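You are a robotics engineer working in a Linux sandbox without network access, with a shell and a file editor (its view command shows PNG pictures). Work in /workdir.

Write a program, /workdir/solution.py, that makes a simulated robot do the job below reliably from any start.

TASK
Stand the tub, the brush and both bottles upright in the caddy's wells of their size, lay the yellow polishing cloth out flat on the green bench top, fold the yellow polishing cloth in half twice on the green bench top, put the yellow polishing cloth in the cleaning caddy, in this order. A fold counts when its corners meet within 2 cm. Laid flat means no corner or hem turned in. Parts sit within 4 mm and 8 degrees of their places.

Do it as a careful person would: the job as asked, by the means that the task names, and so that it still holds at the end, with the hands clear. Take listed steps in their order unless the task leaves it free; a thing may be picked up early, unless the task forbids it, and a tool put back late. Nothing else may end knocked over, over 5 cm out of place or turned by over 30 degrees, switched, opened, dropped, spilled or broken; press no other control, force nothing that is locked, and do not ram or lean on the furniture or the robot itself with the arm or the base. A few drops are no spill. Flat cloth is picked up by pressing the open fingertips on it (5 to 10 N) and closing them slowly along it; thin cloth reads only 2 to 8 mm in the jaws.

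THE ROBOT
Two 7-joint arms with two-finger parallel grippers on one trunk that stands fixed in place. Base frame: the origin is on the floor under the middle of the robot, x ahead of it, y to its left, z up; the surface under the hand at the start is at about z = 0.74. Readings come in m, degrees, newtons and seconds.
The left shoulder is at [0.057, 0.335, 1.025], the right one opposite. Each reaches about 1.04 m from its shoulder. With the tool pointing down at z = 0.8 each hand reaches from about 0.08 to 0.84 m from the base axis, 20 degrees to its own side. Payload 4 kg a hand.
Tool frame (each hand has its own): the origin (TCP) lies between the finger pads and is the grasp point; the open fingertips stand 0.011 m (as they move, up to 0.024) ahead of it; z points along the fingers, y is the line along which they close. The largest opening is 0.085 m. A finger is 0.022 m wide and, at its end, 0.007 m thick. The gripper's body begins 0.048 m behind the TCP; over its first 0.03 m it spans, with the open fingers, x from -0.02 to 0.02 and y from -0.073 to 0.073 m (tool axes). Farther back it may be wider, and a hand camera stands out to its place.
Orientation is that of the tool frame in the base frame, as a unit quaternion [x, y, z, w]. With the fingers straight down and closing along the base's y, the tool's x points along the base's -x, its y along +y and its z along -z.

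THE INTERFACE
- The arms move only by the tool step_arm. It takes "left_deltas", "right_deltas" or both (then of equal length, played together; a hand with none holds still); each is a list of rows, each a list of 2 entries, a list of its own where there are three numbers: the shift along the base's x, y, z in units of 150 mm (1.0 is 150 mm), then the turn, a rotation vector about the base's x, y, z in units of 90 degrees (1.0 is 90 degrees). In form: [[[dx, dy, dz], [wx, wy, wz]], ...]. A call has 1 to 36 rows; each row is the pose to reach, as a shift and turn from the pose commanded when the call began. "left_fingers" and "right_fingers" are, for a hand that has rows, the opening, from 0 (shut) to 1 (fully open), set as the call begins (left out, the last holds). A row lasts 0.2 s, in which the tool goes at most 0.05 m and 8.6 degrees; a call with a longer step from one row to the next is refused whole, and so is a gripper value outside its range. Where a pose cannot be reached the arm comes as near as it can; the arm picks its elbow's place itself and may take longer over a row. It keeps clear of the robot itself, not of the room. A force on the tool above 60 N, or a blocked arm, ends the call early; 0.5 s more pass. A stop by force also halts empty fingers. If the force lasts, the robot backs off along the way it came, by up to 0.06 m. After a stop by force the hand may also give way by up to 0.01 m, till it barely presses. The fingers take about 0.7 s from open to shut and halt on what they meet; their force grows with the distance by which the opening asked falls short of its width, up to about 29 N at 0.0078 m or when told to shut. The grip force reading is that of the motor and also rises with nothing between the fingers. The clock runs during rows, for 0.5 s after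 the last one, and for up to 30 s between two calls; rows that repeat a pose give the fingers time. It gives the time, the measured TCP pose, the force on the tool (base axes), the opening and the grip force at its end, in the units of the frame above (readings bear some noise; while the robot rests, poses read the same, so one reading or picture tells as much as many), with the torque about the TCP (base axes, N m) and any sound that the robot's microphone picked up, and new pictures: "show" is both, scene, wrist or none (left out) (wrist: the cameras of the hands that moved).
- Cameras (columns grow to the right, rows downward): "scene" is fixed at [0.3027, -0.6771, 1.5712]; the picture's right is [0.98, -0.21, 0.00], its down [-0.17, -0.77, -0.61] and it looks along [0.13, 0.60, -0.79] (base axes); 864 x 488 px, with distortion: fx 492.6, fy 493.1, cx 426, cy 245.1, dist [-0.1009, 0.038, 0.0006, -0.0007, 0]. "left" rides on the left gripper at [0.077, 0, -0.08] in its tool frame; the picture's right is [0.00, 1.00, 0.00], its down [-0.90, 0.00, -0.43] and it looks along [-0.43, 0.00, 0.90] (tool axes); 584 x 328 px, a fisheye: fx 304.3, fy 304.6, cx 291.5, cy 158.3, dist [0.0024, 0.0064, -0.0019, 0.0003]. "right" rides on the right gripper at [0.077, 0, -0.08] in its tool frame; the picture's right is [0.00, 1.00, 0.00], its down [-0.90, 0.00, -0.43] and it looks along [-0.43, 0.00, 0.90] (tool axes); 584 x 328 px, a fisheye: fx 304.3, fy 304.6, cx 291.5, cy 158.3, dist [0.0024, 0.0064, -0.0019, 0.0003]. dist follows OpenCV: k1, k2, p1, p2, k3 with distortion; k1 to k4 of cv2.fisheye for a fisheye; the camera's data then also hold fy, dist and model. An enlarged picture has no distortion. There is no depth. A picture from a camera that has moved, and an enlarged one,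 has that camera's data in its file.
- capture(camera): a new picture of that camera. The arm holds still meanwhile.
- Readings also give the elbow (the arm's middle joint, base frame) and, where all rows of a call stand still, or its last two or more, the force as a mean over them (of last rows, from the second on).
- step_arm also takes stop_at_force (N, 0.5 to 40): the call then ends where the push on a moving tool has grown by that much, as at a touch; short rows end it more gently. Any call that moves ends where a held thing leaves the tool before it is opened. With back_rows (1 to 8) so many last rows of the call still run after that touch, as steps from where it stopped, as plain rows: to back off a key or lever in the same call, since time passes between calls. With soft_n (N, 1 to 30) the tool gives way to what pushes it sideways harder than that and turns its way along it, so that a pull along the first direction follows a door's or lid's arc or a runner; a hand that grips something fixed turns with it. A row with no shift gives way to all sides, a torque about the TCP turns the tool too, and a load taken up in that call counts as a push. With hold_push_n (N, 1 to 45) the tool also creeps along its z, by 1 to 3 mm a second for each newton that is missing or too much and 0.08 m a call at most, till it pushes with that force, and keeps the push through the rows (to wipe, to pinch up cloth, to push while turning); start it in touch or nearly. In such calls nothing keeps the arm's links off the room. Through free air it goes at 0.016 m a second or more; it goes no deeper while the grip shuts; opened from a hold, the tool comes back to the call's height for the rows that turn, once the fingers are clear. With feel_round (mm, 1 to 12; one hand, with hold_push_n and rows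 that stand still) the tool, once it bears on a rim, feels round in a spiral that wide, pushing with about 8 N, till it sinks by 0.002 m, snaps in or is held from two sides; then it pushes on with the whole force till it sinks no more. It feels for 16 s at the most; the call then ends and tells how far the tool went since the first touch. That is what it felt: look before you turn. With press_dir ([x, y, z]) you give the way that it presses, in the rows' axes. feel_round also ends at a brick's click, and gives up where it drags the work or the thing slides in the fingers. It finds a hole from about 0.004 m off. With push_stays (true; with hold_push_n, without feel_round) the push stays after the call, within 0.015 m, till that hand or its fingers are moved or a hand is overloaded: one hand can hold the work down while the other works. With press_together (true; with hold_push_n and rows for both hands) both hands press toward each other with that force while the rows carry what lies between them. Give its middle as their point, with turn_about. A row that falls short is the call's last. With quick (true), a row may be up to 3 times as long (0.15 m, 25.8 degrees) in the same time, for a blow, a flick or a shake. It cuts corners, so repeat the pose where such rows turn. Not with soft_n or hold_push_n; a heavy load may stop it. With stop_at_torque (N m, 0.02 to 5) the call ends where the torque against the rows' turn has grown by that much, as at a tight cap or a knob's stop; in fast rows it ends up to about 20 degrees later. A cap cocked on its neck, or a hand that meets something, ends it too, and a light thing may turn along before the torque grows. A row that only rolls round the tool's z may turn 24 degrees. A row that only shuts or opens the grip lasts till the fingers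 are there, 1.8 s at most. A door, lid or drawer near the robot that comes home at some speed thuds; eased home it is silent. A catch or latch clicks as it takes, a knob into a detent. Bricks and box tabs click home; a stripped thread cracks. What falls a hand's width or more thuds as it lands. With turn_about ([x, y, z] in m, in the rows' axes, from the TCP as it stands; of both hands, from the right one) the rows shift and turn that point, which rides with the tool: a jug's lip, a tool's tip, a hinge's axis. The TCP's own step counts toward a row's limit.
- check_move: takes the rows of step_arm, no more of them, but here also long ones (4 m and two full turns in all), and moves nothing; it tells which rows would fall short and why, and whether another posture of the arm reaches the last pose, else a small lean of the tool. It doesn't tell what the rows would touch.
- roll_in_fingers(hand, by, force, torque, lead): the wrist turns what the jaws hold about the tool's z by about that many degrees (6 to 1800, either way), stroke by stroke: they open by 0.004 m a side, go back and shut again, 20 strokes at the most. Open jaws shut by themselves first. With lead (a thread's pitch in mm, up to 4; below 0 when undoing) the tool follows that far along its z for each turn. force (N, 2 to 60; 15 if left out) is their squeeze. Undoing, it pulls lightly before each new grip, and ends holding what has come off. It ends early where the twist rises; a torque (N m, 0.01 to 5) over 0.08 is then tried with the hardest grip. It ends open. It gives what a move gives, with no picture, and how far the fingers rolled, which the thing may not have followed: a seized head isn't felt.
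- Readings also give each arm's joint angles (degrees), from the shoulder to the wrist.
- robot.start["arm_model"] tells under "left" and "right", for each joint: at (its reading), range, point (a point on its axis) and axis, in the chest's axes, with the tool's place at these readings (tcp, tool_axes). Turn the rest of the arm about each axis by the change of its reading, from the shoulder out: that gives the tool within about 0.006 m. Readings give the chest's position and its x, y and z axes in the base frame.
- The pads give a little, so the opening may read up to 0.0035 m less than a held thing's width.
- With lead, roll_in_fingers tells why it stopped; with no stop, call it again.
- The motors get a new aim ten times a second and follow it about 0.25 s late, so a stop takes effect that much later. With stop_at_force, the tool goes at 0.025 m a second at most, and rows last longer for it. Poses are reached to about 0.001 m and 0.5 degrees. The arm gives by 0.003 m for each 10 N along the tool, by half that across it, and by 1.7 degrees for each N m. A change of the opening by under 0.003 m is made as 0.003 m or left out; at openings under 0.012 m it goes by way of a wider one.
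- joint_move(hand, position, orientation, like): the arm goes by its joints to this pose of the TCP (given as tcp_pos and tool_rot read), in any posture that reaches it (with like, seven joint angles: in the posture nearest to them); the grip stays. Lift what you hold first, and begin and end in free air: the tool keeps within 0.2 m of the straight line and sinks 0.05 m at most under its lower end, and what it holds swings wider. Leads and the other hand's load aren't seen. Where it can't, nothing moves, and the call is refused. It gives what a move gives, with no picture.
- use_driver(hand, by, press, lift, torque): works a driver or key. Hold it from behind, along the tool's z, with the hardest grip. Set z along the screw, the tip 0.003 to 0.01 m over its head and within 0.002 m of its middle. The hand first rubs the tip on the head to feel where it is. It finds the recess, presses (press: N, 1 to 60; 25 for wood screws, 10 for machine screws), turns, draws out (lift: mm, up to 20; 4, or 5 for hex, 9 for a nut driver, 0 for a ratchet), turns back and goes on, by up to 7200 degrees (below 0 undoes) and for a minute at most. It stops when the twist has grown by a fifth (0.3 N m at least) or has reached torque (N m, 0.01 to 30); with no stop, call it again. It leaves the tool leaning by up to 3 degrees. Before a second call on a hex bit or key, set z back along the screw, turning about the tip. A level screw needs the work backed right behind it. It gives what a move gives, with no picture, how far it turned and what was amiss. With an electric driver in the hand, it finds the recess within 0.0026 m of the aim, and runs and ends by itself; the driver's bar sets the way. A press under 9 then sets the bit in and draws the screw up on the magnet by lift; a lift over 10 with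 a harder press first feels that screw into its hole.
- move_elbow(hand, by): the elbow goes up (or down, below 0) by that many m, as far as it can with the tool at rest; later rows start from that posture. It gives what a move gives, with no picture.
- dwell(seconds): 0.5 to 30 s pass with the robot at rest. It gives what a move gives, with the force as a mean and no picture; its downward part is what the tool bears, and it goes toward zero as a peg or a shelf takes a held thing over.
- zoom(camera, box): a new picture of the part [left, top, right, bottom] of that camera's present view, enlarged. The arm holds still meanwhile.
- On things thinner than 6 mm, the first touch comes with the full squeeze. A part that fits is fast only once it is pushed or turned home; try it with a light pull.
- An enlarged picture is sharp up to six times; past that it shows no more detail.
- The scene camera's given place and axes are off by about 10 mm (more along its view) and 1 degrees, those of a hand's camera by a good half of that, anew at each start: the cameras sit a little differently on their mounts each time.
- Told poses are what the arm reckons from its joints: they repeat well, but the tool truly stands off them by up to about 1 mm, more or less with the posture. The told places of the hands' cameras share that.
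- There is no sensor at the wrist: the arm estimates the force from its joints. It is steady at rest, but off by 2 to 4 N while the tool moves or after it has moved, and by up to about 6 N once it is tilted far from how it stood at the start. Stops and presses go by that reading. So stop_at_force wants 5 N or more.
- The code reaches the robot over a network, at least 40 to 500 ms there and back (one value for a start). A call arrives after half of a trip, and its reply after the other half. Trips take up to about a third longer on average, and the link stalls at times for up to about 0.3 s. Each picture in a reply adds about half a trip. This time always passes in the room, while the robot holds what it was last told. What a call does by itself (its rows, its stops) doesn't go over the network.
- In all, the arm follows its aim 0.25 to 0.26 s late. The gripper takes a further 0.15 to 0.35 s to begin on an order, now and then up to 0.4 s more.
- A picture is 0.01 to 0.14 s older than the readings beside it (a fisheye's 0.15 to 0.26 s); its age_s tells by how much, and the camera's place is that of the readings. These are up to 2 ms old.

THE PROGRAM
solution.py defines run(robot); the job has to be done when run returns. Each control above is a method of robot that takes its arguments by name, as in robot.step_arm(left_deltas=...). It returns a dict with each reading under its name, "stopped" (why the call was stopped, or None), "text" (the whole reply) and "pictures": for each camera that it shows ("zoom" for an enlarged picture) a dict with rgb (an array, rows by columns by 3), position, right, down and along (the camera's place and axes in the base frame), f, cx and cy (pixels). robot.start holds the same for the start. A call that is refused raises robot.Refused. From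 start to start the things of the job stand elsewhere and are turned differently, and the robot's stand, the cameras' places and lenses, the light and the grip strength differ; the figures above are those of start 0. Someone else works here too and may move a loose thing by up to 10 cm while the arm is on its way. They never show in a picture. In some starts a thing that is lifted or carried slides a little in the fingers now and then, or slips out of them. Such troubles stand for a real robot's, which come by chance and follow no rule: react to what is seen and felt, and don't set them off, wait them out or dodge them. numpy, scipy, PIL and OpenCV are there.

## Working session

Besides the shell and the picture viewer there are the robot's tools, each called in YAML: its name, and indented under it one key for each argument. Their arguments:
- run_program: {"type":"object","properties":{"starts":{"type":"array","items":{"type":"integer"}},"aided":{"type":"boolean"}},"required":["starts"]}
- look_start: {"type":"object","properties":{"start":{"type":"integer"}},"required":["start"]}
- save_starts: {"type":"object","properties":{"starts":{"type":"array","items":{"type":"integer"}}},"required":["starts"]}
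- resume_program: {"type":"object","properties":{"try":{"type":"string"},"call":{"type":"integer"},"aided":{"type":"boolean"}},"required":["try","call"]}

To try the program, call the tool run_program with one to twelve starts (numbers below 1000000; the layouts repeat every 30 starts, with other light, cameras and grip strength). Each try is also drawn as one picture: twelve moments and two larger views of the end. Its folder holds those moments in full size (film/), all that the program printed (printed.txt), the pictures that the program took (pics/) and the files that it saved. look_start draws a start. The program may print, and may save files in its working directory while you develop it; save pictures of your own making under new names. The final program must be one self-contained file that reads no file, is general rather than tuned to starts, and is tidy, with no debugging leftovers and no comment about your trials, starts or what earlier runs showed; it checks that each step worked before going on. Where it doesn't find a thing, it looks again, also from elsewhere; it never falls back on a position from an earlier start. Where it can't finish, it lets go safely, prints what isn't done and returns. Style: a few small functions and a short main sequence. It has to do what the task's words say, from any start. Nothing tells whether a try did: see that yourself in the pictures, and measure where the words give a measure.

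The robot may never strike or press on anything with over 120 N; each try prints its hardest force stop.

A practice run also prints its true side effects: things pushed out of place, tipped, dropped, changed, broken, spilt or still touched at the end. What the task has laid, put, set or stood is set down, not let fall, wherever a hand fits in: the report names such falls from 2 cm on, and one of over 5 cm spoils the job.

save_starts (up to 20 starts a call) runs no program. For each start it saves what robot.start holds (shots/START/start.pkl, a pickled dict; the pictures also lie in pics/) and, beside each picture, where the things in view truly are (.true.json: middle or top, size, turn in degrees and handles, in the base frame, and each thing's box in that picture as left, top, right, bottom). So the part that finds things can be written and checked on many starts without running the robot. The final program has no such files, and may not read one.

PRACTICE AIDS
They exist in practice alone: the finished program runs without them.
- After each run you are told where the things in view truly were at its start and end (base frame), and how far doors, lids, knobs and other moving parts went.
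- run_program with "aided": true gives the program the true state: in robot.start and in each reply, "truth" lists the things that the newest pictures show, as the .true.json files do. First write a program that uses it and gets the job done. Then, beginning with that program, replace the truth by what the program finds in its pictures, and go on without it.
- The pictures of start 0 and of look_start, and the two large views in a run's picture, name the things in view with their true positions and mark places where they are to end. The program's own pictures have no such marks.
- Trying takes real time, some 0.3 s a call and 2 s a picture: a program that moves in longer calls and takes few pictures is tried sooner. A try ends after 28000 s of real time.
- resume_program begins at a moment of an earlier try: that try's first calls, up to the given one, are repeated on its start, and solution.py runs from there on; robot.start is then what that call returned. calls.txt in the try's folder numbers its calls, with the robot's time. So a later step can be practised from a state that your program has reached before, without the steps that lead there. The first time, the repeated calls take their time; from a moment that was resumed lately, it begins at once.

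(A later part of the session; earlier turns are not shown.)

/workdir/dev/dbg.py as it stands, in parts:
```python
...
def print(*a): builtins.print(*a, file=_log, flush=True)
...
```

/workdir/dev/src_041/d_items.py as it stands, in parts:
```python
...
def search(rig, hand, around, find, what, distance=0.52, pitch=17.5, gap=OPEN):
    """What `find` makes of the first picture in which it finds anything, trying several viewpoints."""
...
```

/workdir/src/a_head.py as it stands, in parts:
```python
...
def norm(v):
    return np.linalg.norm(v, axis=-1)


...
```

```bash
cd /workdir && ls runs | tail -30 | tr '\n' ' '; echo; for d in runs/042_start*; do echo "== $d"; grep -n "stow'\]\|'stow'\|RESULT after [45]\|RESULT   pinched" $d/log.txt | tail -19 | sed -e 's/q\[[^]]*\]//g' | cut -c1-210 | grep -v "pic " | sed -n '1,30p' | awk 'NR==1||NR>=4' | head -12; done 2>/dev/null | head -150
```

```text
040_start4 040_start5 040_start6 040_start7 040_start8 040_start9 041_start11 041_start12 041_start13 041_start15 041_start17 041_start23 041_start4 041_start5 041_start6 041_start7 041_start8 041_start9 042_start120 042_start121 042_start122 042_start123 042_start130 042_start134 042_start136 042_start138 042_start139 042_start140 042_start145 042_start149 
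== runs/042_start120
131:RESULT   pinched [0.0032, 0.0032]
196:RESULT   pinched [0.0028]
209:RESULT   pinched [0.0044, 0.0037]
229:RESULT   pinched [0.0023, 0.0028]
250:RESULT   pinched [0.0108, 0.0023]
274:RESULT   pinched [0.0]
286:RESULT   pinched [0.0023, 0.0032]
306:RESULT   pinched [0.0028, 0.0016]
325:RESULT   pinched [0.0023, 0.0028]
341:RESULT   pinched [0.0021, 0.0021]
357:RESULT   pinched [0.0023, 0.0023]
373:RESULT   pinched [0.0028, 0.0032]
== runs/042_start121
131:RESULT   pinched [0.0024, 0.0029]
187:RESULT   pinched [0.0067, 0.0029]
204:RESULT after 4 38 [157 158 157 161] [1 2 4 2] TRUE open 0.27 top 0.758 edges [6, 12, 9, 17] diag [18, 14] z [0, 12, 17, 0]
208:#176 960s t=431.5 ['pinch', 'stow'] s | l [ 0.5335 -0.1731  0.7602] F[-1.5,-0.4,-1.5] g85.2/0  | r [ 0.4915 -0.2876  0.76  ] F[-0.1,0.0,1.0] g85.2/0 
209:#177 964s t=433.0 ['pinch', 'stow'] s | l [ 0.5362 -0.1747  0.7521] F[-1.1,0.0,5.8] g85.9/4  | r [ 0.4937 -0.2882  0.7532] F[0.2,-0.5,6.5] g85.9/2 
210:#178 988s t=437.5 ['pinch', 'stow'] s | l [ 0.537  -0.1758  0.7682] F[-0.4,-2.2,9.9] g12.5/38  | r [ 0.4923 -0.2848  0.7682] F[-0.6,3.1,9.0] g6.0/27 
211:#179 994s t=438.5 ['pinch', 'stow'] s | l [ 0.5328 -0.1749  0.7703] F[-0.8,-2.5,-0.4] g12.5/36  | r [ 0.4918 -0.2868  0.775 ] F[0.0,2.4,-0.4] g6.0/27 
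212:RESULT   pinched [0.0125, 0.006]
213:#180 1033s t=444.6 ['carry', 'stow'] s | l [0.57   0.2123 0.9222] F[-0.9,-2.9,-0.3] g12.0/35  | r [0.5692 0.0915 0.9236] F[-0.8,2.4,-0.8] g6.0/26 
214:#181 1058s t=448.3 ['carry', 'stow'] s | l [0.4666 0.2167 0.7784] F[-0.5,-3.6,-1.1] g12.0/35  | r [0.4666 0.0966 0.7782] F[0.0,2.8,2.3] g6.0/26 
216:#183 1070s t=450.6 ['stow', 'stow_cloth'] s | l [0.4664 0.2171 0.7783] F[-1.0,0.3,-0.3] g40.1/0  | r [0.4661 0.0953 0.7779] F[0.1,0.9,0.9] g40.1/0 
217:#184 1075s t=451.7 ['stow', 'stow_cloth'] s | l [0.4666 0.2172 0.7945] F[-0.8,0.2,-3.0] g40.1/0  | r [0.4662 0.0953 0.7935] F[0.5,0.2,0.1] g40.1/0 
== runs/042_start122
131:RESULT   pinched [0.0023, 0.0029]
187:RESULT   pinched [0.0057, 0.0099]
204:RESULT after 4 38 [159 157 156 157] [1 2 2 2] TRUE open 0.27 top 0.758 edges [5, 9, 1, 12] diag [10, 11] z [2, 11, 12, 0]
208:#176 936s t=437.9 ['pinch', 'stow'] s | l [ 0.545  -0.155   0.7598] F[-0.4,-1.4,0.2] g85.3/0  | r [ 0.4897 -0.2625  0.7603] F[0.2,0.8,1.8] g84.8/0 
209:#177 940s t=439.4 ['pinch', 'stow'] s | l [ 0.5478 -0.1566  0.752 ] F[0.4,-0.6,5.7] g86.1/2  | r [ 0.4902 -0.2628  0.7545] F[-1.3,0.3,6.3] g85.5/1 
210:#178 964s t=443.9 ['pinch', 'stow'] s | l [ 0.5479 -0.1583  0.767 ] F[2.5,-3.6,9.9] g11.2/28  | r [ 0.4906 -0.2607  0.7683] F[0.3,1.6,9.3] g7.5/22 
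211:#179 974s t=445.6 ['pinch', 'stow'] s | l [ 0.5448 -0.1555  0.7692] F[-0.8,-3.0,1.2] g8.8/27  | r [ 0.4898 -0.2619  0.7749] F[-0.9,2.8,-0.7] g7.5/22 
212:RESULT   pinched [0.0088, 0.0075]
213:#180 1017s t=451.9 ['carry', 'stow'] s | l [0.6104 0.2107 0.9232] F[0.4,-2.5,1.6] g8.8/28  | r [0.6096 0.0908 0.9234] F[-3.1,1.8,-0.2] g7.3/22 
214:#181 1043s t=455.7 ['carry', 'stow'] s | l [0.5055 0.2166 0.7771] F[0.3,-2.5,-1.1] g8.8/28  | r [0.5052 0.0976 0.7788] F[-1.8,3.9,1.2] g7.3/22 
216:#183 1059s t=458.1 ['stow', 'stow_cloth'] s | l [0.5063 0.2182 0.7779] F[-1.7,-0.5,0.6] g40.0/0  | r [0.5056 0.0967 0.778 ] F[-2.2,1.9,0.1] g40.3/0 
217:#184 1066s t=459.3 ['stow', 'stow_cloth'] s | l [0.506  0.2179 0.7942] F[-0.6,-0.8,0.9] g40.0/0  | r [0.5058 0.0965 0.7944] F[-2.0,-1.2,-2.8] g40.3/0 
== runs/042_start123
128:RESULT   pinched [0.0023, 0.0023]
184:RESULT   pinched [0.0115, 0.0032]
201:RESULT after 4 37 [160 155 155 156] [3 2 3 5] TRUE open 0.27 top 0.758 edges [7, 7, 8, 12] diag [10, 9] z [1, 4, 11, 0]
205:#173 823s t=375.4 ['pinch', 'stow'] s | l [ 0.5268 -0.1087  0.7602] F[1.2,1.9,-0.1] g85.3/0  | r [ 0.4851 -0.2214  0.7592] F[-0.2,-1.6,0.4] g85.3/0 
206:#174 829s t=376.7 ['pinch', 'stow'] s | l [ 0.5292 -0.1094  0.7518] F[3.7,1.3,6.3] g86.3/3  | r [ 0.489  -0.2215  0.7526] F[0.7,-2.4,6.7] g86.3/2 
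207:#175 854s t=381.3 ['pinch', 'stow'] s | l [ 0.5291 -0.1117  0.7671] F[0.8,-1.7,11.3] g9.7/29  | r [ 0.4874 -0.2202  0.7681] F[-3.3,-1.3,10.2] g6.7/20 
208:#176 858s t=382.1 ['pinch', 'stow'] s | l [ 0.5254 -0.1089  0.769 ] F[-0.5,-1.3,-0.2] g5.7/17  | r [ 0.4857 -0.22    0.7743] F[-1.9,-0.4,0.1] g6.7/19 
209:RESULT   pinched [0.0057, 0.0067]
210:#177 897s t=388.4 ['carry', 'stow'] s | l [0.6676 0.2738 0.9227] F[-0.8,-1.4,-0.3] g4.8/31  | r [0.6658 0.1544 0.9227] F[-0.4,0.9,-1.5] g6.7/19 
211:#178 921s t=392.0 ['carry', 'stow'] s | l [0.5656 0.2809 0.7807] F[1.4,-2.0,-2.0] g4.8/31  | r [0.5655 0.1629 0.7823] F[-1.2,1.6,1.1] g6.7/19 
213:#180 934s t=393.9 ['stow', 'stow_cloth'] s | l [0.5661 0.2817 0.7813] F[-0.7,3.2,-0.6] g39.9/0  | r [0.5653 0.1616 0.7806] F[-1.8,-2.0,-0.9] g39.9/0 
214:#181 938s t=394.8 ['stow', 'stow_cloth'] s | l [0.5661 0.2815 0.7974] F[0.4,1.2,-0.8] g39.9/0  | r [0.5651 0.1617 0.7973] F[1.1,-1.2,-1.3] g39.9/0 
== runs/042_start130
131:RESULT   pinched [0.0023, 0.0029]
187:RESULT   pinched [0.0047, 0.0096]
204:RESULT after 4 38 [159 157 156 158] [2 2 3 1] TRUE open 0.27 top 0.758 edges [6, 11, 7, 15] diag [14, 14] z [2, 13, 14, 0]
208:#176 916s t=450.6 ['pinch', 'stow'] s | l [ 0.5255 -0.0139  0.7598] F[-0.3,1.8,1.8] g84.8/0  | r [ 0.493  -0.1299  0.7599] F[-1.2,0.2,-1.2] g85.3/0 
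209:#177 922s t=452.3 ['pinch', 'stow'] s | l [ 0.5266 -0.014   0.7527] F[0.1,1.2,6.1] g85.5/2  | r [ 0.4969 -0.1303  0.752 ] F[1.5,-1.3,6.7] g86.3/4 
210:#178 946s t=456.5 ['pinch', 'stow'] s | l [ 0.5288 -0.0158  0.7667] F[2.4,0.0,9.5] g12.5/40  | r [ 0.4942 -0.1267  0.7679] F[-4.3,2.5,12.7] g8.3/40 
211:#179 954s t=457.6 ['pinch', 'stow'] s | l [ 0.5248 -0.0141  0.7696] F[1.2,-1.9,-1.1] g11.7/40  | r [ 0.4932 -0.1292  0.7728] F[-1.0,2.3,-1.9] g8.1/38 
212:RESULT   pinched [0.0117, 0.0081]
213:#180 993s t=464.0 ['carry', 'stow'] s | l [0.5558 0.3663 0.922 ] F[-0.1,-0.9,0.4] g11.7/40  | r [0.5541 0.2474 0.923 ] F[-2.0,5.4,-3.0] g8.1/39 
214:#181 1018s t=467.9 ['carry', 'stow'] s | l [0.4524 0.3733 0.7826] F[-0.6,0.0,-2.2] g11.7/40  | r [0.4524 0.2529 0.7815] F[-1.1,1.6,0.1] g8.1/38 
216:#183 1031s t=470.9 ['stow', 'stow_cloth'] s | l [0.4529 0.3733 0.7828] F[-0.5,1.7,-1.6] g40.0/0  | r [0.4524 0.2529 0.782 ] F[-1.1,0.9,-0.3] g40.0/0 
217:#184 1036s t=472.2 ['stow', 'stow_cloth'] s | l [0.4527 0.3744 0.7988] F[-2.8,1.8,-0.6] g39.5/0  | r [0.4521 0.2525 0.7982] F[-1.6,1.5,-1.6] g40.0/0 
== runs/042_start134
183:RESULT   pinched [0.0029, 0.0029]
232:RESULT   pinched [0.0029, 0.0023]
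253:RESULT   pinched [0.0044, 0.0036]
270:RESULT after 4 51 [155 157 159 157] [2 4 2 4] TRUE open 0.27 top 0.765 edges [7, 11, 4, 11] diag [9, 12] z [2, 12, 11, 0]
274:#224 1047s t=536.1 ['pinch', 'stow'] s | l [ 0.5616 -0.1901  0.7618] F[1.9,-1.7,1.6] g84.8/0  | r [ 0.4994 -0.3029  0.7603] F[-1.6,-0.4,1.2] g85.2/0 
275:#225 1053s t=537.6 ['pinch', 'stow'] s | l [ 0.5636 -0.1918  0.754 ] F[-2.0,0.8,9.7] g86.1/3  | r [ 0.501  -0.3035  0.7547] F[-1.5,-1.2,6.4] g85.5/0 
276:#226 1075s t=541.9 ['pinch', 'stow'] s | l [ 0.565  -0.1938  0.7686] F[2.5,-2.5,10.2] g8.1/35  | r [ 0.5014 -0.3021  0.7685] F[0.8,-0.7,10.6] g6.0/23 
277:#227 1079s t=542.8 ['pinch', 'stow'] s | l [ 0.561  -0.191   0.7698] F[1.1,-2.1,2.0] g7.5/32  | r [ 0.4999 -0.3029  0.7755] F[1.0,-1.2,0.2] g6.0/23 
278:RESULT   pinched [0.0075, 0.006]
279:#228 1117s t=549.1 ['carry', 'stow'] s | l [0.5667 0.1791 0.9232] F[1.0,-2.1,-0.2] g7.2/32  | r [0.5658 0.0587 0.9234] F[-0.8,0.8,-1.0] g6.0/23 
280:#229 1137s t=552.7 ['carry', 'stow'] s | l [0.4619 0.1858 0.7784] F[2.6,-1.2,0.7] g7.2/32  | r [0.4611 0.0652 0.7784] F[0.7,-0.8,2.0] g6.0/23 
282:#231 1152s t=554.9 ['stow', 'stow_cloth'] s | l [0.4622 0.1859 0.7779] F[1.1,-0.3,-1.2] g40.4/0  | r [0.4616 0.0649 0.7782] F[-0.2,-1.8,1.4] g40.0/0 
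== runs/042_start136
131:RESULT   pinched [0.0024, 0.0024]
187:RESULT   pinched [0.0044, 0.0077]
204:RESULT after 4 38 [158 165 157 162] [2 2 2 2] TRUE open 0.28 top 0.758 edges [6, 21, 4, 21] diag [21, 23] z [2, 10, 11, 0]
208:#176 910s t=435.6 ['pinch', 'stow'] s | l [ 0.5361 -0.0851  0.7609] F[-1.1,0.3,-0.1] g84.7/0  | r [ 0.493  -0.1984  0.7594] F[0.7,0.7,1.9] g84.7/0 
209:#177 916s t=437.2 ['pinch', 'stow'] s | l [ 0.5383 -0.0859  0.7525] F[-0.4,1.3,7.0] g86.0/4  | r [ 0.4943 -0.1993  0.7548] F[0.2,-1.4,7.5] g85.6/2 
210:#178 939s t=440.5 ['pinch', 'stow'] s | l [ 0.5398 -0.0878  0.7673] F[2.7,-1.2,11.7] g10.3/39  | r [ 0.4945 -0.1973  0.7701] F[1.4,2.9,9.9] g12.3/41 
211:#179 950s t=442.0 ['pinch', 'stow'] s | l [ 0.535  -0.0855  0.7691] F[0.0,-2.5,-0.4] g9.9/38  | r [ 0.4931 -0.1984  0.7763] F[2.4,2.7,0.0] g10.8/43 
212:RESULT   pinched [0.0099, 0.0108]
213:#180 991s t=448.2 ['carry', 'stow'] s | l [0.5685 0.2916 0.9238] F[0.1,-2.3,-0.9] g9.7/36  | r [0.5685 0.17   0.9235] F[-0.2,2.3,-0.3] g9.9/43 
214:#181 1018s t=452.1 ['carry', 'stow'] s | l [0.4669 0.2986 0.7774] F[-0.1,-0.1,-1.5] g9.7/36  | r [0.4657 0.1769 0.7791] F[-0.1,1.4,2.2] g9.9/43 
216:#183 1032s t=454.6 ['stow', 'stow_cloth'] s | l [0.4668 0.2984 0.7775] F[0.2,1.3,-0.8] g40.5/0  | r [0.4653 0.1759 0.778 ] F[0.7,1.0,1.6] g40.0/0 
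217:#184 1036s t=455.8 ['stow', 'stow_cloth'] s | l [0.4662 0.2984 0.794 ] F[-1.2,1.0,-0.5] g40.5/0  | r [0.4658 0.1765 0.7951] F[1.0,0.3,0.9] g40.0/0 
== runs/042_start138
128:RESULT   pinched [0.0025, 0.0025]
184:RESULT   pinched [0.0077, 0.0096]
201:RESULT after 4 37 [158 154 155 159] [1 2 3 3] TRUE open 0.27 top 0.757 edges [7, 12, 9, 11] diag [13, 14] z [2, 14, 10, 0]
205:#173 914s t=405.2 ['pinch', 'stow'] s | l [ 0.5249 -0.0796  0.7602] F[0.2,0.7,0.2] g85.3/0  | r [ 0.485  -0.1919  0.7596] F[2.1,0.1,0.7] g84.9/0 
206:#174 918s t=406.6 ['pinch', 'stow'] s | l [ 0.5267 -0.0802  0.7525] F[1.0,0.2,7.3] g85.9/2  | r [ 0.487  -0.1924  0.7532] F[2.1,-1.9,6.0] g85.9/2 
207:#175 949s t=412.3 ['pinch', 'stow'] s | l [ 0.5271 -0.0824  0.7679] F[1.2,-0.7,10.1] g10.5/23  | r [ 0.4855 -0.1907  0.7681] F[-0.9,1.2,9.4] g12.4/21 
208:#176 955s t=413.2 ['pinch', 'stow'] s | l [ 0.5248 -0.0811  0.7743] F[0.8,-2.7,3.6] g8.1/17  | r [ 0.4841 -0.1915  0.7756] F[-0.1,0.9,0.2] g11.5/19 
209:RESULT   pinched [0.0081, 0.0115]
210:#177 996s t=419.3 ['carry', 'stow'] s | l [0.6167 0.2832 0.9201] F[1.3,-3.3,0.9] g6.5/14  | r [0.6137 0.1645 0.9237] F[0.0,0.7,0.3] g11.5/19 
211:#178 1023s t=423.0 ['carry', 'stow'] s | l [0.5162 0.2918 0.7803] F[0.9,-1.9,2.6] g6.5/14  | r [0.5124 0.1725 0.7791] F[1.7,2.4,2.0] g11.2/19 
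213:#180 1036s t=424.9 ['stow', 'stow_cloth'] s | l [0.5153 0.292  0.7792] F[-0.5,-0.1,-0.1] g40.3/0  | r [0.5127 0.172  0.7791] F[1.0,0.9,1.9] g40.3/0 
214:#181 1041s t=425.9 ['stow', 'stow_cloth'] s | l [0.5154 0.2919 0.7951] F[-0.2,-0.1,-1.4] g40.3/0  | r [0.5126 0.1719 0.7949] F[0.9,1.2,0.8] g40.3/0 
== runs/042_start139
131:RESULT   pinched [0.003, 0.003]
187:RESULT   pinched [0.0052, 0.0048]
204:RESULT after 4 38 [156 157 156 155] [1 2 2 3] TRUE open 0.26 top 0.761 edges [5, 15, 3, 15] diag [15, 16] z [1, 16, 15, 0]
208:#176 899s t=400.7 ['pinch', 'stow'] s | l [ 0.5257 -0.1254  0.7601] F[-2.4,1.6,-3.3] g85.1/0  | r [ 0.4846 -0.2394  0.7597] F[-0.4,0.0,-0.6] g85.1/0 
209:#177 903s t=402.1 ['pinch', 'stow'] s | l [ 0.5291 -0.1266  0.7517] F[-1.5,2.6,8.0] g86.6/1  | r [ 0.4878 -0.2393  0.7527] F[0.0,-1.5,7.1] g86.6/1 
210:#178 930s t=407.0 ['pinch', 'stow'] s | l [ 0.5269 -0.1288  0.7673] F[-3.4,-0.5,11.7] g12.6/20  | r [ 0.4867 -0.2367  0.7681] F[-2.4,2.6,9.8] g7.0/13 
211:#179 933s t=407.8 ['pinch', 'stow'] s | l [ 0.5254 -0.1261  0.769 ] F[-2.4,-0.4,-1.0] g12.6/20  | r [ 0.4854 -0.2385  0.7741] F[0.6,1.8,-1.7] g6.7/12 
212:RESULT   pinched [0.0126, 0.0067]
213:#180 967s t=413.8 ['carry', 'stow'] s | l [0.6612 0.2429 0.9229] F[-0.2,-0.9,-1.7] g12.6/20  | r [0.6605 0.1226 0.9231] F[-1.4,0.9,-1.0] g6.7/11 
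214:#181 987s t=417.4 ['carry', 'stow'] s | l [0.5614 0.2497 0.7786] F[-2.7,-2.6,-1.5] g12.6/21  | r [0.5604 0.1298 0.7795] F[-0.5,3.6,0.8] g6.7/11 
216:#183 998s t=419.2 ['stow', 'stow_cloth'] s | l [0.5615 0.2496 0.7787] F[-2.8,-2.0,-1.4] g40.3/0  | r [0.5604 0.1297 0.7784] F[-0.4,2.4,-0.1] g40.7/0 
217:#184 1003s t=420.2 ['stow', 'stow_cloth'] s | l [0.5613 0.2497 0.7953] F[-3.1,0.4,-1.2] g40.3/0  | r [0.5598 0.1292 0.795 ] F[-0.7,0.2,-3.2] g40.7/0 
== runs/042_start140
128:RESULT   pinched [0.0025, 0.0028]
184:RESULT   pinched [0.0059, 0.0037]
201:RESULT after 4 37 [157 156 156 160] [1 2 5 1] TRUE open 0.27 top 0.758 edges [9, 14, 7, 12] diag [14, 17] z [2, 16, 12, 0]
205:#173 953s t=453.3 ['pinch', 'stow'] s | l [ 0.5243 -0.102   0.7594] F[-1.3,-1.1,0.2] g85.3/0  | r [ 0.4863 -0.2167  0.7599] F[-1.6,-1.8,1.2] g85.3/0 
206:#174 957s t=455.0 ['pinch', 'stow'] s | l [ 0.5269 -0.1034  0.7523] F[1.4,0.9,6.7] g85.9/3  | r [ 0.4881 -0.2167  0.7545] F[-1.6,-2.1,7.4] g85.6/1 
207:#175 964s t=456.9 ['pinch', 'stow'] s | l [ 0.527  -0.106   0.7626] F[-3.3,1.8,9.1] g45.6/6  | r [ 0.4888 -0.2146  0.7643] F[-2.1,-1.2,13.8] g30.7/6 
209:#176 979s t=459.0 ['pinch', 'stow'] s | l [ 0.5296 -0.108   0.7678] F[1.1,-2.3,12.6] g9.9/29  | r [ 0.4886 -0.213   0.7682] F[-4.0,0.2,12.4] g10.5/36 
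210:#177 989s t=460.1 ['pinch', 'stow'] s | l [ 0.5276 -0.1064  0.7734] F[-0.1,-2.1,2.3] g8.4/24  | r [ 0.4871 -0.2149  0.7735] F[0.0,-0.7,-0.3] g10.5/35 
211:RESULT   pinched [0.0084, 0.0105]
212:#178 1038s t=466.8 ['carry', 'stow'] s | l [0.6149 0.3054 0.9205] F[-0.8,-1.8,-0.8] g7.1/19  | r [0.6162 0.1892 0.9231] F[-0.8,0.3,-1.3] g10.5/35 
213:#179 1066s t=470.7 ['carry', 'stow'] s | l [0.5143 0.3115 0.7816] F[0.7,-0.9,2.2] g7.1/20  | r [0.5149 0.1955 0.7813] F[-0.3,0.0,1.6] g10.5/36 
215:#181 1081s t=473.5 ['stow', 'stow_cloth'] s | l [0.5136 0.3116 0.7803] F[-0.4,-1.0,0.0] g40.3/0  | r [0.5154 0.195  0.7805] F[-0.6,-0.6,1.9] g40.3/0 
== runs/042_start145
131:RESULT   pinched [0.003, 0.0033]
189:RESULT   pinched [0.0048, 0.0041]
206:RESULT after 4 38 [162 160 155 158] [5 4 5 1] TRUE open 0.27 top 0.759 edges [6, 15, 9, 16] diag [16, 18] z [1, 16, 14, 0]
210:#177 963s t=418.2 ['pinch', 'stow'] s | l [ 0.5294 -0.1911  0.76  ] F[-1.2,0.2,0.6] g85.1/0  | r [ 0.486  -0.3034  0.7601] F[-1.3,0.3,0.2] g85.1/0 
211:#178 967s t=419.6 ['pinch', 'stow'] s | l [ 0.532  -0.1923  0.7512] F[1.3,0.8,5.8] g86.6/2  | r [ 0.4876 -0.304   0.7535] F[0.3,0.4,8.3] g85.8/1 
212:#179 999s t=424.9 ['pinch', 'stow'] s | l [ 0.5328 -0.1936  0.7661] F[1.1,-1.2,9.9] g11.1/26  | r [ 0.4859 -0.3031  0.7691] F[-2.1,1.9,12.0] g11.5/26 
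213:#180 1004s t=425.7 ['pinch', 'stow'] s | l [ 0.5289 -0.1915  0.7679] F[-0.4,-0.3,0.3] g10.4/23  | r [ 0.4853 -0.3035  0.776 ] F[-0.1,1.8,1.1] g10.4/24 
214:RESULT   pinched [0.0104, 0.0104]
215:#181 1039s t=431.7 ['carry', 'stow'] s | l [0.618  0.183  0.9241] F[-0.6,0.0,-0.6] g10.0/23  | r [0.6176 0.0627 0.9234] F[-1.4,2.6,0.3] g10.4/23 
216:#182 1060s t=435.3 ['carry', 'stow'] s | l [0.5143 0.1897 0.7777] F[0.2,0.0,-1.7] g10.0/23  | r [0.5145 0.0692 0.7789] F[-1.7,1.0,0.7] g10.4/23 
218:#184 1070s t=437.2 ['stow', 'stow_cloth'] s | l [0.5148 0.1898 0.7778] F[-0.1,0.5,-1.2] g40.0/0  | r [0.5145 0.0689 0.7784] F[-1.8,1.1,0.3] g40.3/0 
219:#185 1074s t=438.2 ['stow', 'stow_cloth'] s | l [0.5151 0.1896 0.7935] F[-0.3,0.6,-0.8] g40.0/0  | r [0.5142 0.069  0.7941] F[-1.8,1.9,1.0] g40.3/0 
== runs/042_start149
128:RESULT   pinched [0.0023, 0.0023]
184:RESULT   pinched [0.0075, 0.0036]
201:RESULT after 4 37 [160 157 155 158] [3 2 4 1] TRUE open 0.27 top 0.757 edges [7, 11, 7, 12] diag [11, 15] z [1, 11, 11, 0]
205:#173 891s t=439.1 ['pinch', 'stow'] s | l [ 0.525  -0.0409  0.7593] F[0.3,0.1,1.4] g85.2/0  | r [ 0.4883 -0.1551  0.7592] F[-1.2,-0.4,-1.1] g84.8/0 
206:#174 894s t=440.8 ['pinch', 'stow'] s | l [ 0.5261 -0.0412  0.753 ] F[-1.7,0.8,6.3] g85.5/0  | r [ 0.4916 -0.1554  0.7519] F[-0.4,-1.2,7.0] g86.4/3 
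207:#175 917s t=445.3 ['pinch', 'stow'] s | l [ 0.5277 -0.0425  0.767 ] F[0.6,-0.5,11.4] g10.4/28  | r [ 0.4895 -0.1523  0.7677] F[-3.5,-0.5,13.6] g12.0/27 
```

```bash
cd /workdir && cat dev/t_tr.py dev/aft.py dev/lib.py; cat dev/e28.py | head -120
```

```text
# corner trace from fold 1 on, in the strip's frame
import re,glob,sys,numpy as np
for d in sorted(glob.glob(f'/workdir/runs/{sys.argv[1]}_start*'),key=lambda d:int(d.split('start')[1])):
    if len(sys.argv)>2 and d.split('start')[1] not in sys.argv[2].split(','): continue
    T=open(d+'/log.txt').read(); i=T.rfind('RESULT after 3')
    if i<0: continue
    L=T[T.rfind(' pic ',0,i)-5:].split('\n'); a=None; print('==',d.split('start')[1]); last=None
    for l in L:
        m=re.search(r"pic \d+ \w+ \['(\w+)'.*?(\[\[.*?\]\])",l)
        if m:
            C=np.array(eval(m[2]))
            if a is None: a=C[0]+C[3]-C[1]-C[2]; a[2]=0; a/=np.linalg.norm(a); v=np.array([-a[1],a[0],0]); o=(C[0]+C[3])/2
            if last is not None and np.abs(C-last).max()<.0015: continue
            last=C; D=C[[0,3,2,1]]-o
            print('  ',m[1].ljust(11),'a',np.int32(np.round(1000*D@a)),'v',np.int32(np.round(1000*D@v)),'z',np.int32(np.round(1000*(C[[0,3,2,1],2]-.74))),'max %d'%(1000*max(np.linalg.norm(p-q) for p in C for q in C)))
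        m=re.search(r"\['(\w+)', '(\w+)'\] s \| l \[(.*?)\] F(\[.*?\]) (g\S+).*\| r \[(.*?)\] F(\[.*?\]) (g\S+)",l)
        if m and a is not None and 'fold_again' in m[1]+m[2] and '-v' in sys.argv:
            H=np.array([m[3].split(),m[6].split()],float)-o; print('        ',m[1],np.int32(1000*H@a),np.int32(1000*H@v),np.int32(1000*(H[:,2]+o[2]-.764)),m[4],m[7],m[5],m[8])
        if 'after 4' in l and '-4' in sys.argv: break
# aft.py run start:idx,... [half] -> rectified views (x up) at 'RESULT after' looks
exec(open('/workdir/dev/lib.py').read()); import re
ims=[]; half=float(sys.argv[3]) if len(sys.argv)>3 else .2; W=int(sys.argv[4]) if len(sys.argv)>4 else 400
for spec in sys.argv[2].split(','):
    s,idx=spec.split(':'); d=f'/workdir/runs/{sys.argv[1]}_start{s}'; A=re.findall(r'RESULT after (\d) (\d+)',open(d+'/log.txt').read())
    for i in (range(len(A)) if idx=='*' else map(int,idx.split('+'))):
        p=load(glob.glob(f'{d}/{int(A[i][1]):03d}_*.pkl')[0]); o=trace_cloth(p,.743)[0]; c=(o.min(0)+o.max(0))/2; st=2*half/W
        g=grid(c,half,st)[::-1,::-1][:W,:W]; im=np.uint8(np.clip(p.sample(p.rgb,g,.743),0,255))[:,:,::-1].copy(); px=lambda xy:(int((c[1]+half-xy[1])/st),int((c[0]+half-xy[0])/st))
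        C=true(p,'cloth','own_corners')
        if C is not None:
            for k,q in enumerate(C): cv2.circle(im,px(q),2,(0,0,255),-1); cv2.putText(im,str(k),px(q),0,.5,(255,0,0),1)
        cv2.putText(im,f'{s}:{i} after {A[i][0]}',(4,14),0,.5,(0,0,255),1); ims.append(im)
sheet(ims,int(sys.argv[5]) if len(sys.argv)>5 else 4)
import pickle,glob,sys,os,builtins
exec(''.join(open(f).read() for f in sorted(glob.glob('/workdir/src/[a-z]_*.py'))))
np.set_printoptions(precision=4,suppress=True,linewidth=200)
def load(f):
    d=pickle.load(open(f,'rb')); p=Picture(d['pic'],d.get('mount',np.zeros(6)),d.get('gap',OPEN)); p.truth=d['truth']; return p
def true(p,name,key='centre'):
    t=[t for t in p.truth or [] if name in t['name'] and key in t]; return np.array(t[0][key]) if t else None
def sheet(ims,c,out='/workdir/pics/v.png'):
    ims=list(ims)
    while len(ims)%c: ims.append(ims[0]*0)
    cv2.imwrite(out,np.vstack([np.hstack(ims[i:i+c]) for i in range(0,len(ims),c)]))
def edge_grips(left, right, a, centre, inset):
    v = direction(left - right); v = across(a) * np.sign(across(a) @ v); hem = (left + right) / 2; w = v @ (left - right) / 2 - inset; at = hem + (centre + .0015) * a
    return {"left": grip("left", at + w * v, azimuth(v)), "right": grip("right", at - w * v, azimuth(v) - 180)}
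def stroke(rig, e, a, z):
    v = direction(rig.pose["left"][:2] - rig.pose["right"][:2]); ends = {"left": e + .06 * v, "right": e - .06 * v}; head = {h: rig.pose[h][3] for h in HANDS}
    def at(hand, d, z):
        q = grip(hand, ends[hand] + d * a, head[hand]); return q + (z + .011 * abs(np.sin(np.radians(q[4])))) * UP
    rig.move({hand: [at(hand, -.055, .045)] for hand in HANDS}, gap=0, wait=2)
    rig.move({hand: [at(hand, d, h) for d, h in ((-.045, .013), (-.018, z + .002), (.0, z), (.004, z), (.008, z + .004), (.008, .05))] for hand in HANDS}, step=.008)
def mr(rig, tag):
    rig.look("right"); m(rig, tag, False)
def lay_near(rig, centre, lean):
    toward = np.array([-1, 0]); end = centre + toward * (SIDE / 2 - 0.012); low = .0055 + .02 * np.sin(np.radians(lean))
    drag(rig, end, toward, .28, abs(end[0] - np.clip(end[0] + 0.4, 0.22, 0.74)), (30, -lean), 0.022)
    def slide(by, z): rig.move({hand: reachable(hand, leaned(pose(rig.pose[hand][:2] + by, z, rig.pose[hand][3]), lean * toward), True) for hand in HANDS}, step=0.01)
    slide(-0.004 * toward, BENCH + low)
    rig.shift(HANDS, gap=0.04, wait=1)
    rig.shift(HANDS, [0, 0, .04], step=.015)
def near_pass(rig, outline, lean):
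    options = [o for o in corner_pairs(outline) if feasible(rig, o[1]) and o[2] is not None and o[2][0] > .7]
    if not options: raise Trouble("no near hem")
    _, grips, inward = min(options, key=lambda option: option[0])
    print("RESULT   grips", rig.spot, np.round(grips["left"], 3).tolist(), np.round(grips["right"], 3).tolist(), inward)
    pinch(rig, grips, 0.04, 7)
    carry(rig, [(*middle(rig), 0.9), (*rig.spot, 1.1)], 90)
    lay_near(rig, rig.spot, lean)
def to_strip(robot, rig, lean):
    outline = see(rig, "heap")
    for n in range(3):
        if cv2.contourArea(np.float32(outline)) < .75 * SIDE ** 2: pass1(rig, outline, (.026, .012)); outline = see(rig, "spread")
    near_pass(rig, outline, lean); outline = see(rig, "spread")
    fold_once(rig, outline)
    return see(rig, "fold1", .36, .006)
def tilt(grips, lean): return {h: leaned(q, lean) for h, q in grips.items()}
def flip(rig, outline, bias, roll):
    far, S, Cn, Cf = fit_quad(outline).facing(FIRST_SPINE); a = direction(far - S); v = across(a)
    m(rig, "f2 before", False)
    pinch(rig, tilt(edge_grips(S, Cn, a, .016, .017), roll * a), .04, 8, .005, 1e-6)
    mr(rig, "f2 pinched")
    p0 = middle(rig); travel = .24; R = travel / 2
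    carry(rig, [(*(p0 + travel * t * a), BENCH + z * R) for t, z in ((.1, .45), (.3, .75), (.6, .75), (.85, .45))], slack=0, step=.02, wait=1)
    corner = min(find_corners(trace_cloth(rig.look("right"), BENCH + .003)[0]), key=lambda c: norm(c.place - Cf + .015 * a)).place
    print("RESULT   aim", np.round(1000 * np.array([a, v]) @ (corner - Cf), 1))
    end = corner + (bias - .0445) * a + .0135 * v + middle(rig) - rig.pose["right"][:2]
    carry(rig, [(*end, BENCH + .02)] * 2, slack=0, step=.02)
    rig.shift(HANDS, gap=.06, wait=2); rig.shift(HANDS, [0, 0, .045], step=.015, wait=2)
    stroke(rig, end + .044 * a, a, .0085)
def pinch3(rig, grips, gap, push, thickness, approach, hold):
    open_rise = 0.013 * (gap / OPEN) ** 2.6
    down = {hand: q + (thickness - open_rise + 0.011 * abs(np.sin(np.radians(q[4])))) * UP for hand, q in grips.items()}
    off = np.r_[approach, 0, 0, 0, 0]
    rig.move({hand: [q + off + 0.16 * UP, q + off + 0.02 * UP, q + off + .003 * UP] for hand, q in down.items()}, gap=gap, step=0.045)
    rig.move(down, step=.008)
    rig.shift(grips, hold_push_n=push, press_dir=[0, 0, -1], wait=3)
    mr(rig, "f2 hpress")
    rig.shift(grips, hold_push_n=push, press_dir=[0, 0, -1], gap=hold)
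    with suppress(Trouble): rig.shift(grips, [0, 0, 0.012])
def hem_stow(rig, outline, G, centre, hold, lean=35, height=.029, opening=.05):
    C = fit_quad(outline).facing(FIRST_SPINE); a = direction(C[0] - C[1]); v = across(a); locate_caddy(rig)
    grips = edge_grips(C[0] - .003 * v, C[3], -a, centre, .018)
    print("RESULT   hem grips", [np.round(q, 3).tolist() for q in grips.values()])
    pinch3(rig, grips, G, 10, .009, -.022 * a, hold)
    rig.look("left"); m(rig, "f2 lpinched", False); mr(rig, "f2 tpinched")
    toward = unit(rig.caddy.turn); hang = .158 - (centre + G / 2 - .007) + .004; end = rig.caddy.place(hang - .082, .04); travel = hang + .016; side = -8 * across(toward)
    with suppress(Trouble): carry(rig, [(*middle(rig), BENCH + .04), (*(middle(rig) - .04 * a), BENCH + hang - .01), (*(middle(rig) - .07 * a), .93)], slack=0, step=0.025)
    mr(rig, "f2 tlift")
    carry(rig, [(*middle(rig), .95), (*(end - travel * toward), .95)], azimuth(toward) + 90, slack=0, step=0.03)
    mr(rig, "f2 thang")
    profile = ((0, hang + 0.045, 0), (0, hang + 0.012, 0), (0.3, hang - 0.012, 0), (0.5, 0.8 * hang, .3), (0.8, hang / 4 + height / 2, 1), (0.94, height + .008, 1), (1, height, 1))
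    carry(rig, [(*(end - toward * travel * (1 - part)), BENCH + z, *((side + lean * toward) * s)) for part, z, s in profile], slack=0, step=.015)
    mr(rig, "f2 tlaid")
    if lean: rig.shift(HANDS, gap=opening, wait=2)
    else:
        rig.shift(HANDS, hold_push_n=6, press_dir=[0, 0, -1], wait=3)
        rig.shift(HANDS, [*(G / 2 * toward), 0], hold_push_n=6, press_dir=[0, 0, -1], gap=G, step=.011, wait=1)
    mr(rig, "f2 topen")
    rig.shift(HANDS, [0, 0, .05], step=0.015)
    outline = see(rig, "stow", .36, .012); m(rig, "f2 tdone", False)
    in_compartment(rig, outline)
def wall_stow(rig, outline, hold, last):
    C = fit_quad(outline).facing(FIRST_SPINE); locate_caddy(rig); a = direction(C[0] - C[1]); far = unit(rig.caddy.turn)
    with suppress(Trouble): pinch(rig, edge_grips(C[1], C[2], a, .035, .018), OPEN, 10, .009, hold)
    mr(rig, "f2 tpinched")
    half = norm(rig.pose["left"][:2] - middle(rig))
    def at(x, z, side):
        xy = rig.caddy.place(x, .04); right = xy - half * across(far)
        lean = next((l for l in (f * far - side * across(far) for f in np.arange(0, 50, 1.)) if in_reach("right", leaned(pose(right, BENCH + z), l))), 50 * far)
        return (*xy, BENCH + z, *lean)
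    way = [at(*p) for p in ((.122, .16, -8), (.122, .112, -8), (.09, .098, -8), (last + .032, .06, 0), (last + .008, .026, 8), (last, .014, 8))]
    print("RESULT   leans", np.int32(way)[:, 3:].tolist())
    way[-1] = np.add(way[-1], [0, 0, .02 * np.sin(np.radians(way[-1][3])), 0, 0])
    carry(rig, [(*middle(rig), .93), np.add(way[0], [0, 0, .04, 0, 0]), way[0]], azimuth(far) + 90, slack=0, step=0.03)
    mr(rig, "f2 thang")
    carry(rig, way[1:], slack=0, step=.015)
    mr(rig, "f2 tlaid")
    rig.shift(HANDS, gap=0.04, wait=2)
    mr(rig, "f2 topen")
    rig.shift(HANDS, [0, 0, .016], step=0.01)
    rig.shift(HANDS, [*(-0.05 * far), 0], step=0.01)
    outline = see(rig, "stow", .36, .012); m(rig, "f2 tdone", False)
    in_compartment(rig, outline)
def run(robot):
    rig, st = begin(robot)
    f, *p = {4: (wall_stow, .012, .028), 5: (wall_stow, 1e-6, .022), 8: (wall_stow, .012, .022), 9: (wall_stow, 1e-6, .028), 11: (wall_stow, .012, .028), 17: (wall_stow, 1e-6, .028), 23: (wall_stow, .012, .022),
             6: (hem_stow, .07, .043, .012), 7: (hem_stow, .08, .048, .012), 12: (hem_stow, .07, .043, .0135), 13: (hem_stow, .08, .048, .0135), 15: (hem_stow, .07, .043, .0105)}[st]
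    print("RESULT variant", f.__name__, p)
    outline = to_strip(robot, rig, 15)
    flip(rig, outline, .005, 1.5)
    outline = see(rig, "fold2", .36, .008); m(rig, "f2 done", False)
    f(rig, outline, *p)
```

```bash
cd /workdir && cat > dev/t_st.py <<'EOF'
# corner trace during the stow relative to the right hand's fingertips, in the caddy frame (far, left, up); order c0(bottom outer) c3 c2 c1
import re,glob,sys,numpy as np
for d in sorted(glob.glob(f'/workdir/runs/{sys.argv[1]}_start*'),key=lambda d:int(d.split('start')[1])):
    if len(sys.argv)>2 and sys.argv[2]!='*' and d.split('start')[1] not in sys.argv[2].split(','): continue
    T=open(d+'/log.txt').read(); i=max(T.rfind('RESULT after 4'),T.rfind('f2 done'))
    if i<0 or 'hem_stow' in T: continue
    print('==',d.split('start')[1],*re.findall(r'RESULT variant (.*)',T)); H=None; last=None
    for l in T[T.rfind(' pic ',0,i)-5:].split('\n'):
        m=re.search(r"\| l \[(.*?)\] F(\[.*?\]) (g\S+).*\| r \[(.*?)\] F(\[.*?\]) (g\S+)",l)
        if m: H=np.array(m[4].split(),float); g=(m[3],m[6])
        m=re.search(r"pic \d+ \w+ \['(\w+)'.*?(\[\[.*?\]\])",l)
        if m:
            C=np.array(eval(m[2]))[[0,3,2,1]]
            if last is not None and np.abs(C-last).max()<.0015: continue
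            last=C; o=H-[0,0,.024] if H is not None else C.mean(0)*[1,1,0]+[0,0,.74]; D=np.int32(np.round(1000*(C-o)))
            print('  ',m[1].ljust(12),'x',D[:,0],'y',D[:,1],'dz',D[:,2],'z',np.int32(np.round(1000*(C[:,2]-.74))),'max %d'%(1000*max(np.linalg.norm(p-q) for p in C for q in C)),g if H is not None else '')
EOF
python3 dev/t_st.py 041; python3 dev/t_st.py 042
```

```text
== 4 wall_stow [0.012, 0.028]
   search       x [ 1 -2 -2  2] y [-1  1  3 -3] dz [ 3  1 15 12] z [ 3  1 15 12] max 14 
   mr           x [81 78 67 82] y [-46 -45 -45 -48] dz [ -8 -10   3   2] z [ 3  1 14 13] max 17 ('g12.9/4', 'g11.9/1')
   mr           x [ 6  4 16 15] y [-17 -14 -23 -17] dz [-95 -96 -70 -93] z [64 63 89 66] max 30 ('g12.9/4', 'g11.9/0')
   mr           x [74 76 63 66] y [-25 -23 -28 -22] dz [18 18 14 26] z [32 32 28 40] max 14 ('g12.9/4', 'g11.9/0')
   search       x [124 126 115 117] y [-26 -24 -28 -24] dz [-158 -158 -162 -151] z [32 32 28 39] max 12 ('g39.9/0', 'g39.9/0')
== 5 wall_stow [1e-06, 0.022]
   search       x [ 1  0 -3  2] y [-6  2  5 -1] dz [ 2  1 15 13] z [ 2  1 15 13] max 17 
   mr           x [68 67 59 67] y [-56 -48 -46 -51] dz [ 2  1 16 15] z [ 2  1 16 15] max 19 ('g26.0/4', 'g34.8/4')
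   mr           x [12 13 38 29] y [-11  -6 -12  -7] dz [ -99 -100  -66  -94] z [55 54 88 60] max 42 ('g6.4/43', 'g8.4/37')
   mr           x [84 84 76 80] y [-15 -11 -18 -10] dz [15 11  4 21] z [33 29 22 39] max 19 ('g6.4/43', 'g8.4/38')
   mr           x [83 84 77 80] y [-11  -7 -14  -6] dz [15 11  4 20] z [33 29 22 38] max 18 ('g40.5/0', 'g40.5/0')
== 8 wall_stow [0.012, 0.022]
   search       x [ 1 -1  1  0] y [ 0  3 -3 -2] dz [ 3  1 14 12] z [ 3  1 14 12] max 14 
   mr           x [69 67 67 67] y [-43 -40 -45 -44] dz [ -8 -10   5   2] z [ 3  1 16 13] max 15 ('g12.4/3', 'g10.8/0')
   mr           x [14 13 35 33] y [-11  -9 -16 -14] dz [-84 -84 -74 -74] z [75 75 85 85] max 25 ('g12.0/2', 'g10.8/0')
   mr           x [86 84 82 82] y [-20 -18 -22 -20] dz [-11 -13   2   0] z [ 7  5 20 18] max 15 ('g12.0/3', 'g10.8/0')
== 9 wall_stow [1e-06, 0.028]
   search       x [-2 -6  5  4] y [-5  0  5  1] dz [ 3  1 14 13] z [ 3  1 14 13] max 17 
   mr           x [62 57 66 66] y [-50 -46 -42 -44] dz [-7 -9  4  3] z [ 3  1 14 13] max 16 ('g8.1/18', 'g7.0/26')
   mr           x [ 7  2 30 21] y [-13  -8 -12  -9] dz [-82 -82 -73 -78] z [77 77 86 81] max 29 ('g8.1/17', 'g7.0/25')
   mr           x [78 74 76 76] y [-26 -20 -18 -19] dz [-2 -7  8  6] z [12  7 22 20] max 15 ('g8.1/17', 'g7.0/25')
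   search       x [127 123 122 126] y [-24 -20 -19 -17] dz [-183 -185 -172 -173] z [ 7  5 18 17] max 13 ('g40.0/0', 'g40.0/0')
== 11 wall_stow [0.012, 0.028]
   search       x [-5 -2  5  2] y [-4  0  7 -2] dz [ 2  1 15 12] z [ 2  1 15 12] max 19 
   mr           x [62 64 68 65] y [-52 -48 -45 -50] dz [-8 -9  3  2] z [ 2  1 13 12] max 14 ('g13.2/5', 'g12.0/2')
   mr           x [20 22 44 41] y [-13  -8  -7 -10] dz [-74 -81 -64 -72] z [84 77 93 86] max 27 ('g13.7/5', 'g11.5/1')
   mr           x [80 82 73 76] y [-16 -10  -7 -11] dz [ 7  9 14 14] z [26 28 33 33] max 13 ('g13.7/5', 'g11.2/0')
== 17 wall_stow [1e-06, 0.028]
   search       x [ 3  1 -2  0] y [-1  3  2 -4] dz [ 2  1 14 16] z [ 2  1 14 16] max 16 
   mr           x [84 81 67 81] y [-37 -34 -39 -39] dz [-10 -12   2   3] z [ 3  1 15 16] max 20 ('g7.6/27', 'g7.6/24')
   mr           x [25 27 38 42] y [ -6   1 -16  -9] dz [-93 -96 -69 -86] z [65 62 89 72] max 34 ('g7.6/25', 'g7.3/23')
   mr           x [85 86 82 82] y [-16 -11 -22 -17] dz [10  9  4 16] z [29 28 23 35] max 13 ('g7.6/26', 'g7.3/24')
   mr           x [84 85 82 80] y [-16 -11 -22 -17] dz [10  9  6 16] z [29 28 25 35] max 11 ('g40.3/0', 'g40.3/0')
== 23 wall_stow [0.012, 0.022]
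   search       x [ 4  3 -4 -3] y [ 0  5 -2 -5] dz [ 2  1 15 15] z [ 2  1 15 15] max 18 
   mr           x [83 80 65 74] y [-51 -46 -54 -56] dz [-6 -8  5  5] z [ 3  1 14 14] max 21 ('g11.5/4', 'g11.9/6')
   mr           x [21 20 50 40] y [-17 -12 -22 -19] dz [-96 -95 -65 -89] z [62 63 93 69] max 43 ('g11.5/2', 'g12.3/7')
   mr           x [93 93 84 89] y [-27 -23 -34 -28] dz [ 7  3 -1 11] z [27 23 19 31] max 14 ('g11.2/2', 'g12.3/7')
== 121
   search       x [-1 -1 -2  3] y [-4  3  3 -3] dz [ 1  1 18 13] z [ 1  1 18 13] max 18 
   stow         x [84 83 74 77] y [ -9  -2 -17  -8] dz [17  8 15 24] z [31 22 29 38] max 18 ('g12.0/35', 'g6.0/26')
   search       x [133 133 126 126] y [ -8  -1 -16  -8] dz [-160 -169 -163 -153] z [29 20 26 36] max 18 ('g40.1/0', 'g39.6/0')
== 122
   search       x [ 2  0 -2 -1] y [-2  3 -1 -1] dz [ 3  1 13 12] z [ 3  1 13 12] max 12 
   stow         x [87 87 81 85] y [-12  -9 -24 -15] dz [10  6  6 15] z [25 21 21 30] max 16 ('g8.8/28', 'g7.3/22')
   search       x [136 136 131 135] y [-13 -10 -24 -16] dz [-167 -170 -170 -162] z [23 20 20 28] max 14 ('g40.0/0', 'g40.3/0')
== 123
   search       x [ 3  2  1 -4] y [-3  5 -1 -2] dz [ 2  1 12  5] z [ 2  1 12  5] max 12 
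   stow         x [79 80 83 77] y [-36 -27 -23 -24] dz [-12 -13   2  -6] z [ 6  5 20 12] max 19 ('g4.8/31', 'g6.7/19')
   search       x [134 134 136 131] y [-36 -27 -25 -26] dz [-184 -185 -170 -179] z [ 6  5 20 11] max 17 ('g39.9/0', 'g39.9/0')
== 130
   search       x [ 3  0 -5  1] y [-1  4  1 -3] dz [ 3  1 15 14] z [ 3  1 15 14] max 15 
   stow         x [89 88 81 86] y [-23   2 -29 -25] dz [ 13 -12  -1  15] z [30  5 16 32] max 38 ('g11.7/40', 'g8.1/38')
   search       x [140 139 132 137] y [-22   2 -27 -24] dz [-159 -183 -172 -156] z [29  5 16 32] max 37 ('g39.5/0', 'g40.0/0')
== 134
   search       x [-3  1 -2  2] y [-3  3  1 -1] dz [ 3  1 12 13] z [ 3  1 12 13] max 12 
   stow         x [86 87 77 87] y [-18  -6 -19 -10] dz [ 8  8  5 16] z [22 22 19 30] max 17 ('g7.2/32', 'g6.0/23')
   search       x [136 137 129 137] y [-17  -4 -18  -9] dz [-171 -170 -174 -162] z [20 21 17 29] max 17 ('g40.4/0', 'g40.0/0')
== 136
   search       x [-10  -8   9   9] y [ 1  7 -2 -6] dz [ 3  1 12 11] z [ 3  1 12 11] max 23 
   stow         x [85 85 77 78] y [ -9  -7 -12  -2] dz [14  8 23 32] z [29 23 38 47] max 25 ('g9.7/36', 'g9.9/43')
   search       x [135 135 126 127] y [ -9  -6 -10  -1] dz [-162 -169 -152 -145] z [28 21 38 45] max 25 ('g40.5/0', 'g40.0/0')
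== 138
   search       x [ 3  0 -4 -1] y [-4  2  5 -3] dz [ 3  1 11 15] z [ 3  1 11 15] max 14 
   stow         x [85 85 79 83] y [-14 -12 -14 -10] dz [15  9  8 21] z [30 24 23 36] max 14 ('g6.5/14', 'g11.2/19')
   search       x [135 135 129 134] y [-15 -13 -15 -12] dz [-162 -168 -168 -156] z [28 22 22 34] max 13 ('g40.3/0', 'g40.3/0')
== 139
   search       x [-2  1  0  0] y [-3  2  2 -1] dz [ 2  1 16 17] z [ 2  1 16 17] max 16 
   stow         x [88 88 76 80] y [-15 -10 -25 -15] dz [11  8  9 19] z [26 23 24 34] max 19 ('g12.6/21', 'g6.7/11')
   search       x [138 138 130 133] y [-14  -9 -23 -14] dz [-165 -168 -167 -158] z [25 22 23 32] max 16 ('g40.3/0', 'g40.3/0')
== 140
   search       x [ 4  0 -3  0] y [-5  4  4 -3] dz [ 3  1 13 17] z [ 3  1 13 17] max 17 
   stow         x [87 87 79 82] y [-16 -11 -14 -11] dz [12  7  5 20] z [29 24 22 37] max 15 ('g7.1/20', 'g10.5/36')
== 145
   search       x [ 3  3 -6 -2] y [-3  4  4 -5] dz [ 2  1 15 17] z [ 2  1 15 17] max 18 
   stow         x [86 86 74 80] y [-17 -13 -22 -17] dz [11  7  7 17] z [26 22 22 32] max 15 ('g10.0/23', 'g10.4/23')
== 149
   search       x [ 2  1 -2 -1] y [-2  6  2 -6] dz [ 2  1 12 12] z [ 2  1 12 12] max 15 
   stow         x [92 94 87 90] y [-20 -11 -30 -27] dz [ 9  8 -2 12] z [28 27 17 31] max 22 ('g7.2/20', 'g12.0/28')
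```

```bash
cd /workdir && python3 dev/aft.py 042 130:-1,149:-1,121:-1,139:-1 0.13 480 2 && grep -h "cleaning caddy" runs/042_start130/*.txt | head -3 | cut -c1-300; grep "RESULT   in caddy" runs/042_start1{30,49,21,39}/log.txt; ls runs/042_start130 | tr '\n' ' '; ls runs/042_start130/film
```

```text
runs/042_start130/log.txt:RESULT   in caddy [-41 -74] [114 103]
runs/042_start149/log.txt:RESULT   in caddy [-36 -78] [112  99]
runs/042_start121/log.txt:RESULT   in caddy [-43 -68] [110 108]
runs/042_start139/log.txt:RESULT   in caddy [-47 -72] [111 101]
001_search.pkl 002_calibrate.pkl 003_calibrate.pkl 004_calibrate.pkl 005_calibrate.pkl 006_search.pkl 007_calibrate.pkl 008_calibrate.pkl 009_calibrate.pkl 010_calibrate.pkl 011_search.pkl 012_locate_item.pkl 013_locate_item.pkl 014_sight_well.pkl 015_search.pkl 016_locate_item.pkl 017_locate_item.pkl 018_sight_well.pkl 019_search.pkl 020_locate_item.pkl 021_locate_item.pkl 022_sight_well.pkl 023_search.pkl 024_locate_item.pkl 025_locate_item.pkl 026_sight_well.pkl 027_search.pkl 028_stow_items.pkl 029_search.pkl 030_search.pkl 031_search.pkl 032_search.pkl 033_search.pkl 034_search.pkl 035_search.pkl 036_far_corner.pkl 037_search.pkl 038_search.pkl 039_search.pkl 040_stow.pkl 041_search.pkl 042_search.pkl 043_search.pkl calls.txt film film.png log.txt pics printed.txt solution.py 00_0s.png
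01_30s.png
02_59s.png
03_81s.png
04_107s.png
05_137s.png
06_166s.png
07_209s.png
08_264s.png
09_338s.png
10_422s.png
11_509s.png
```

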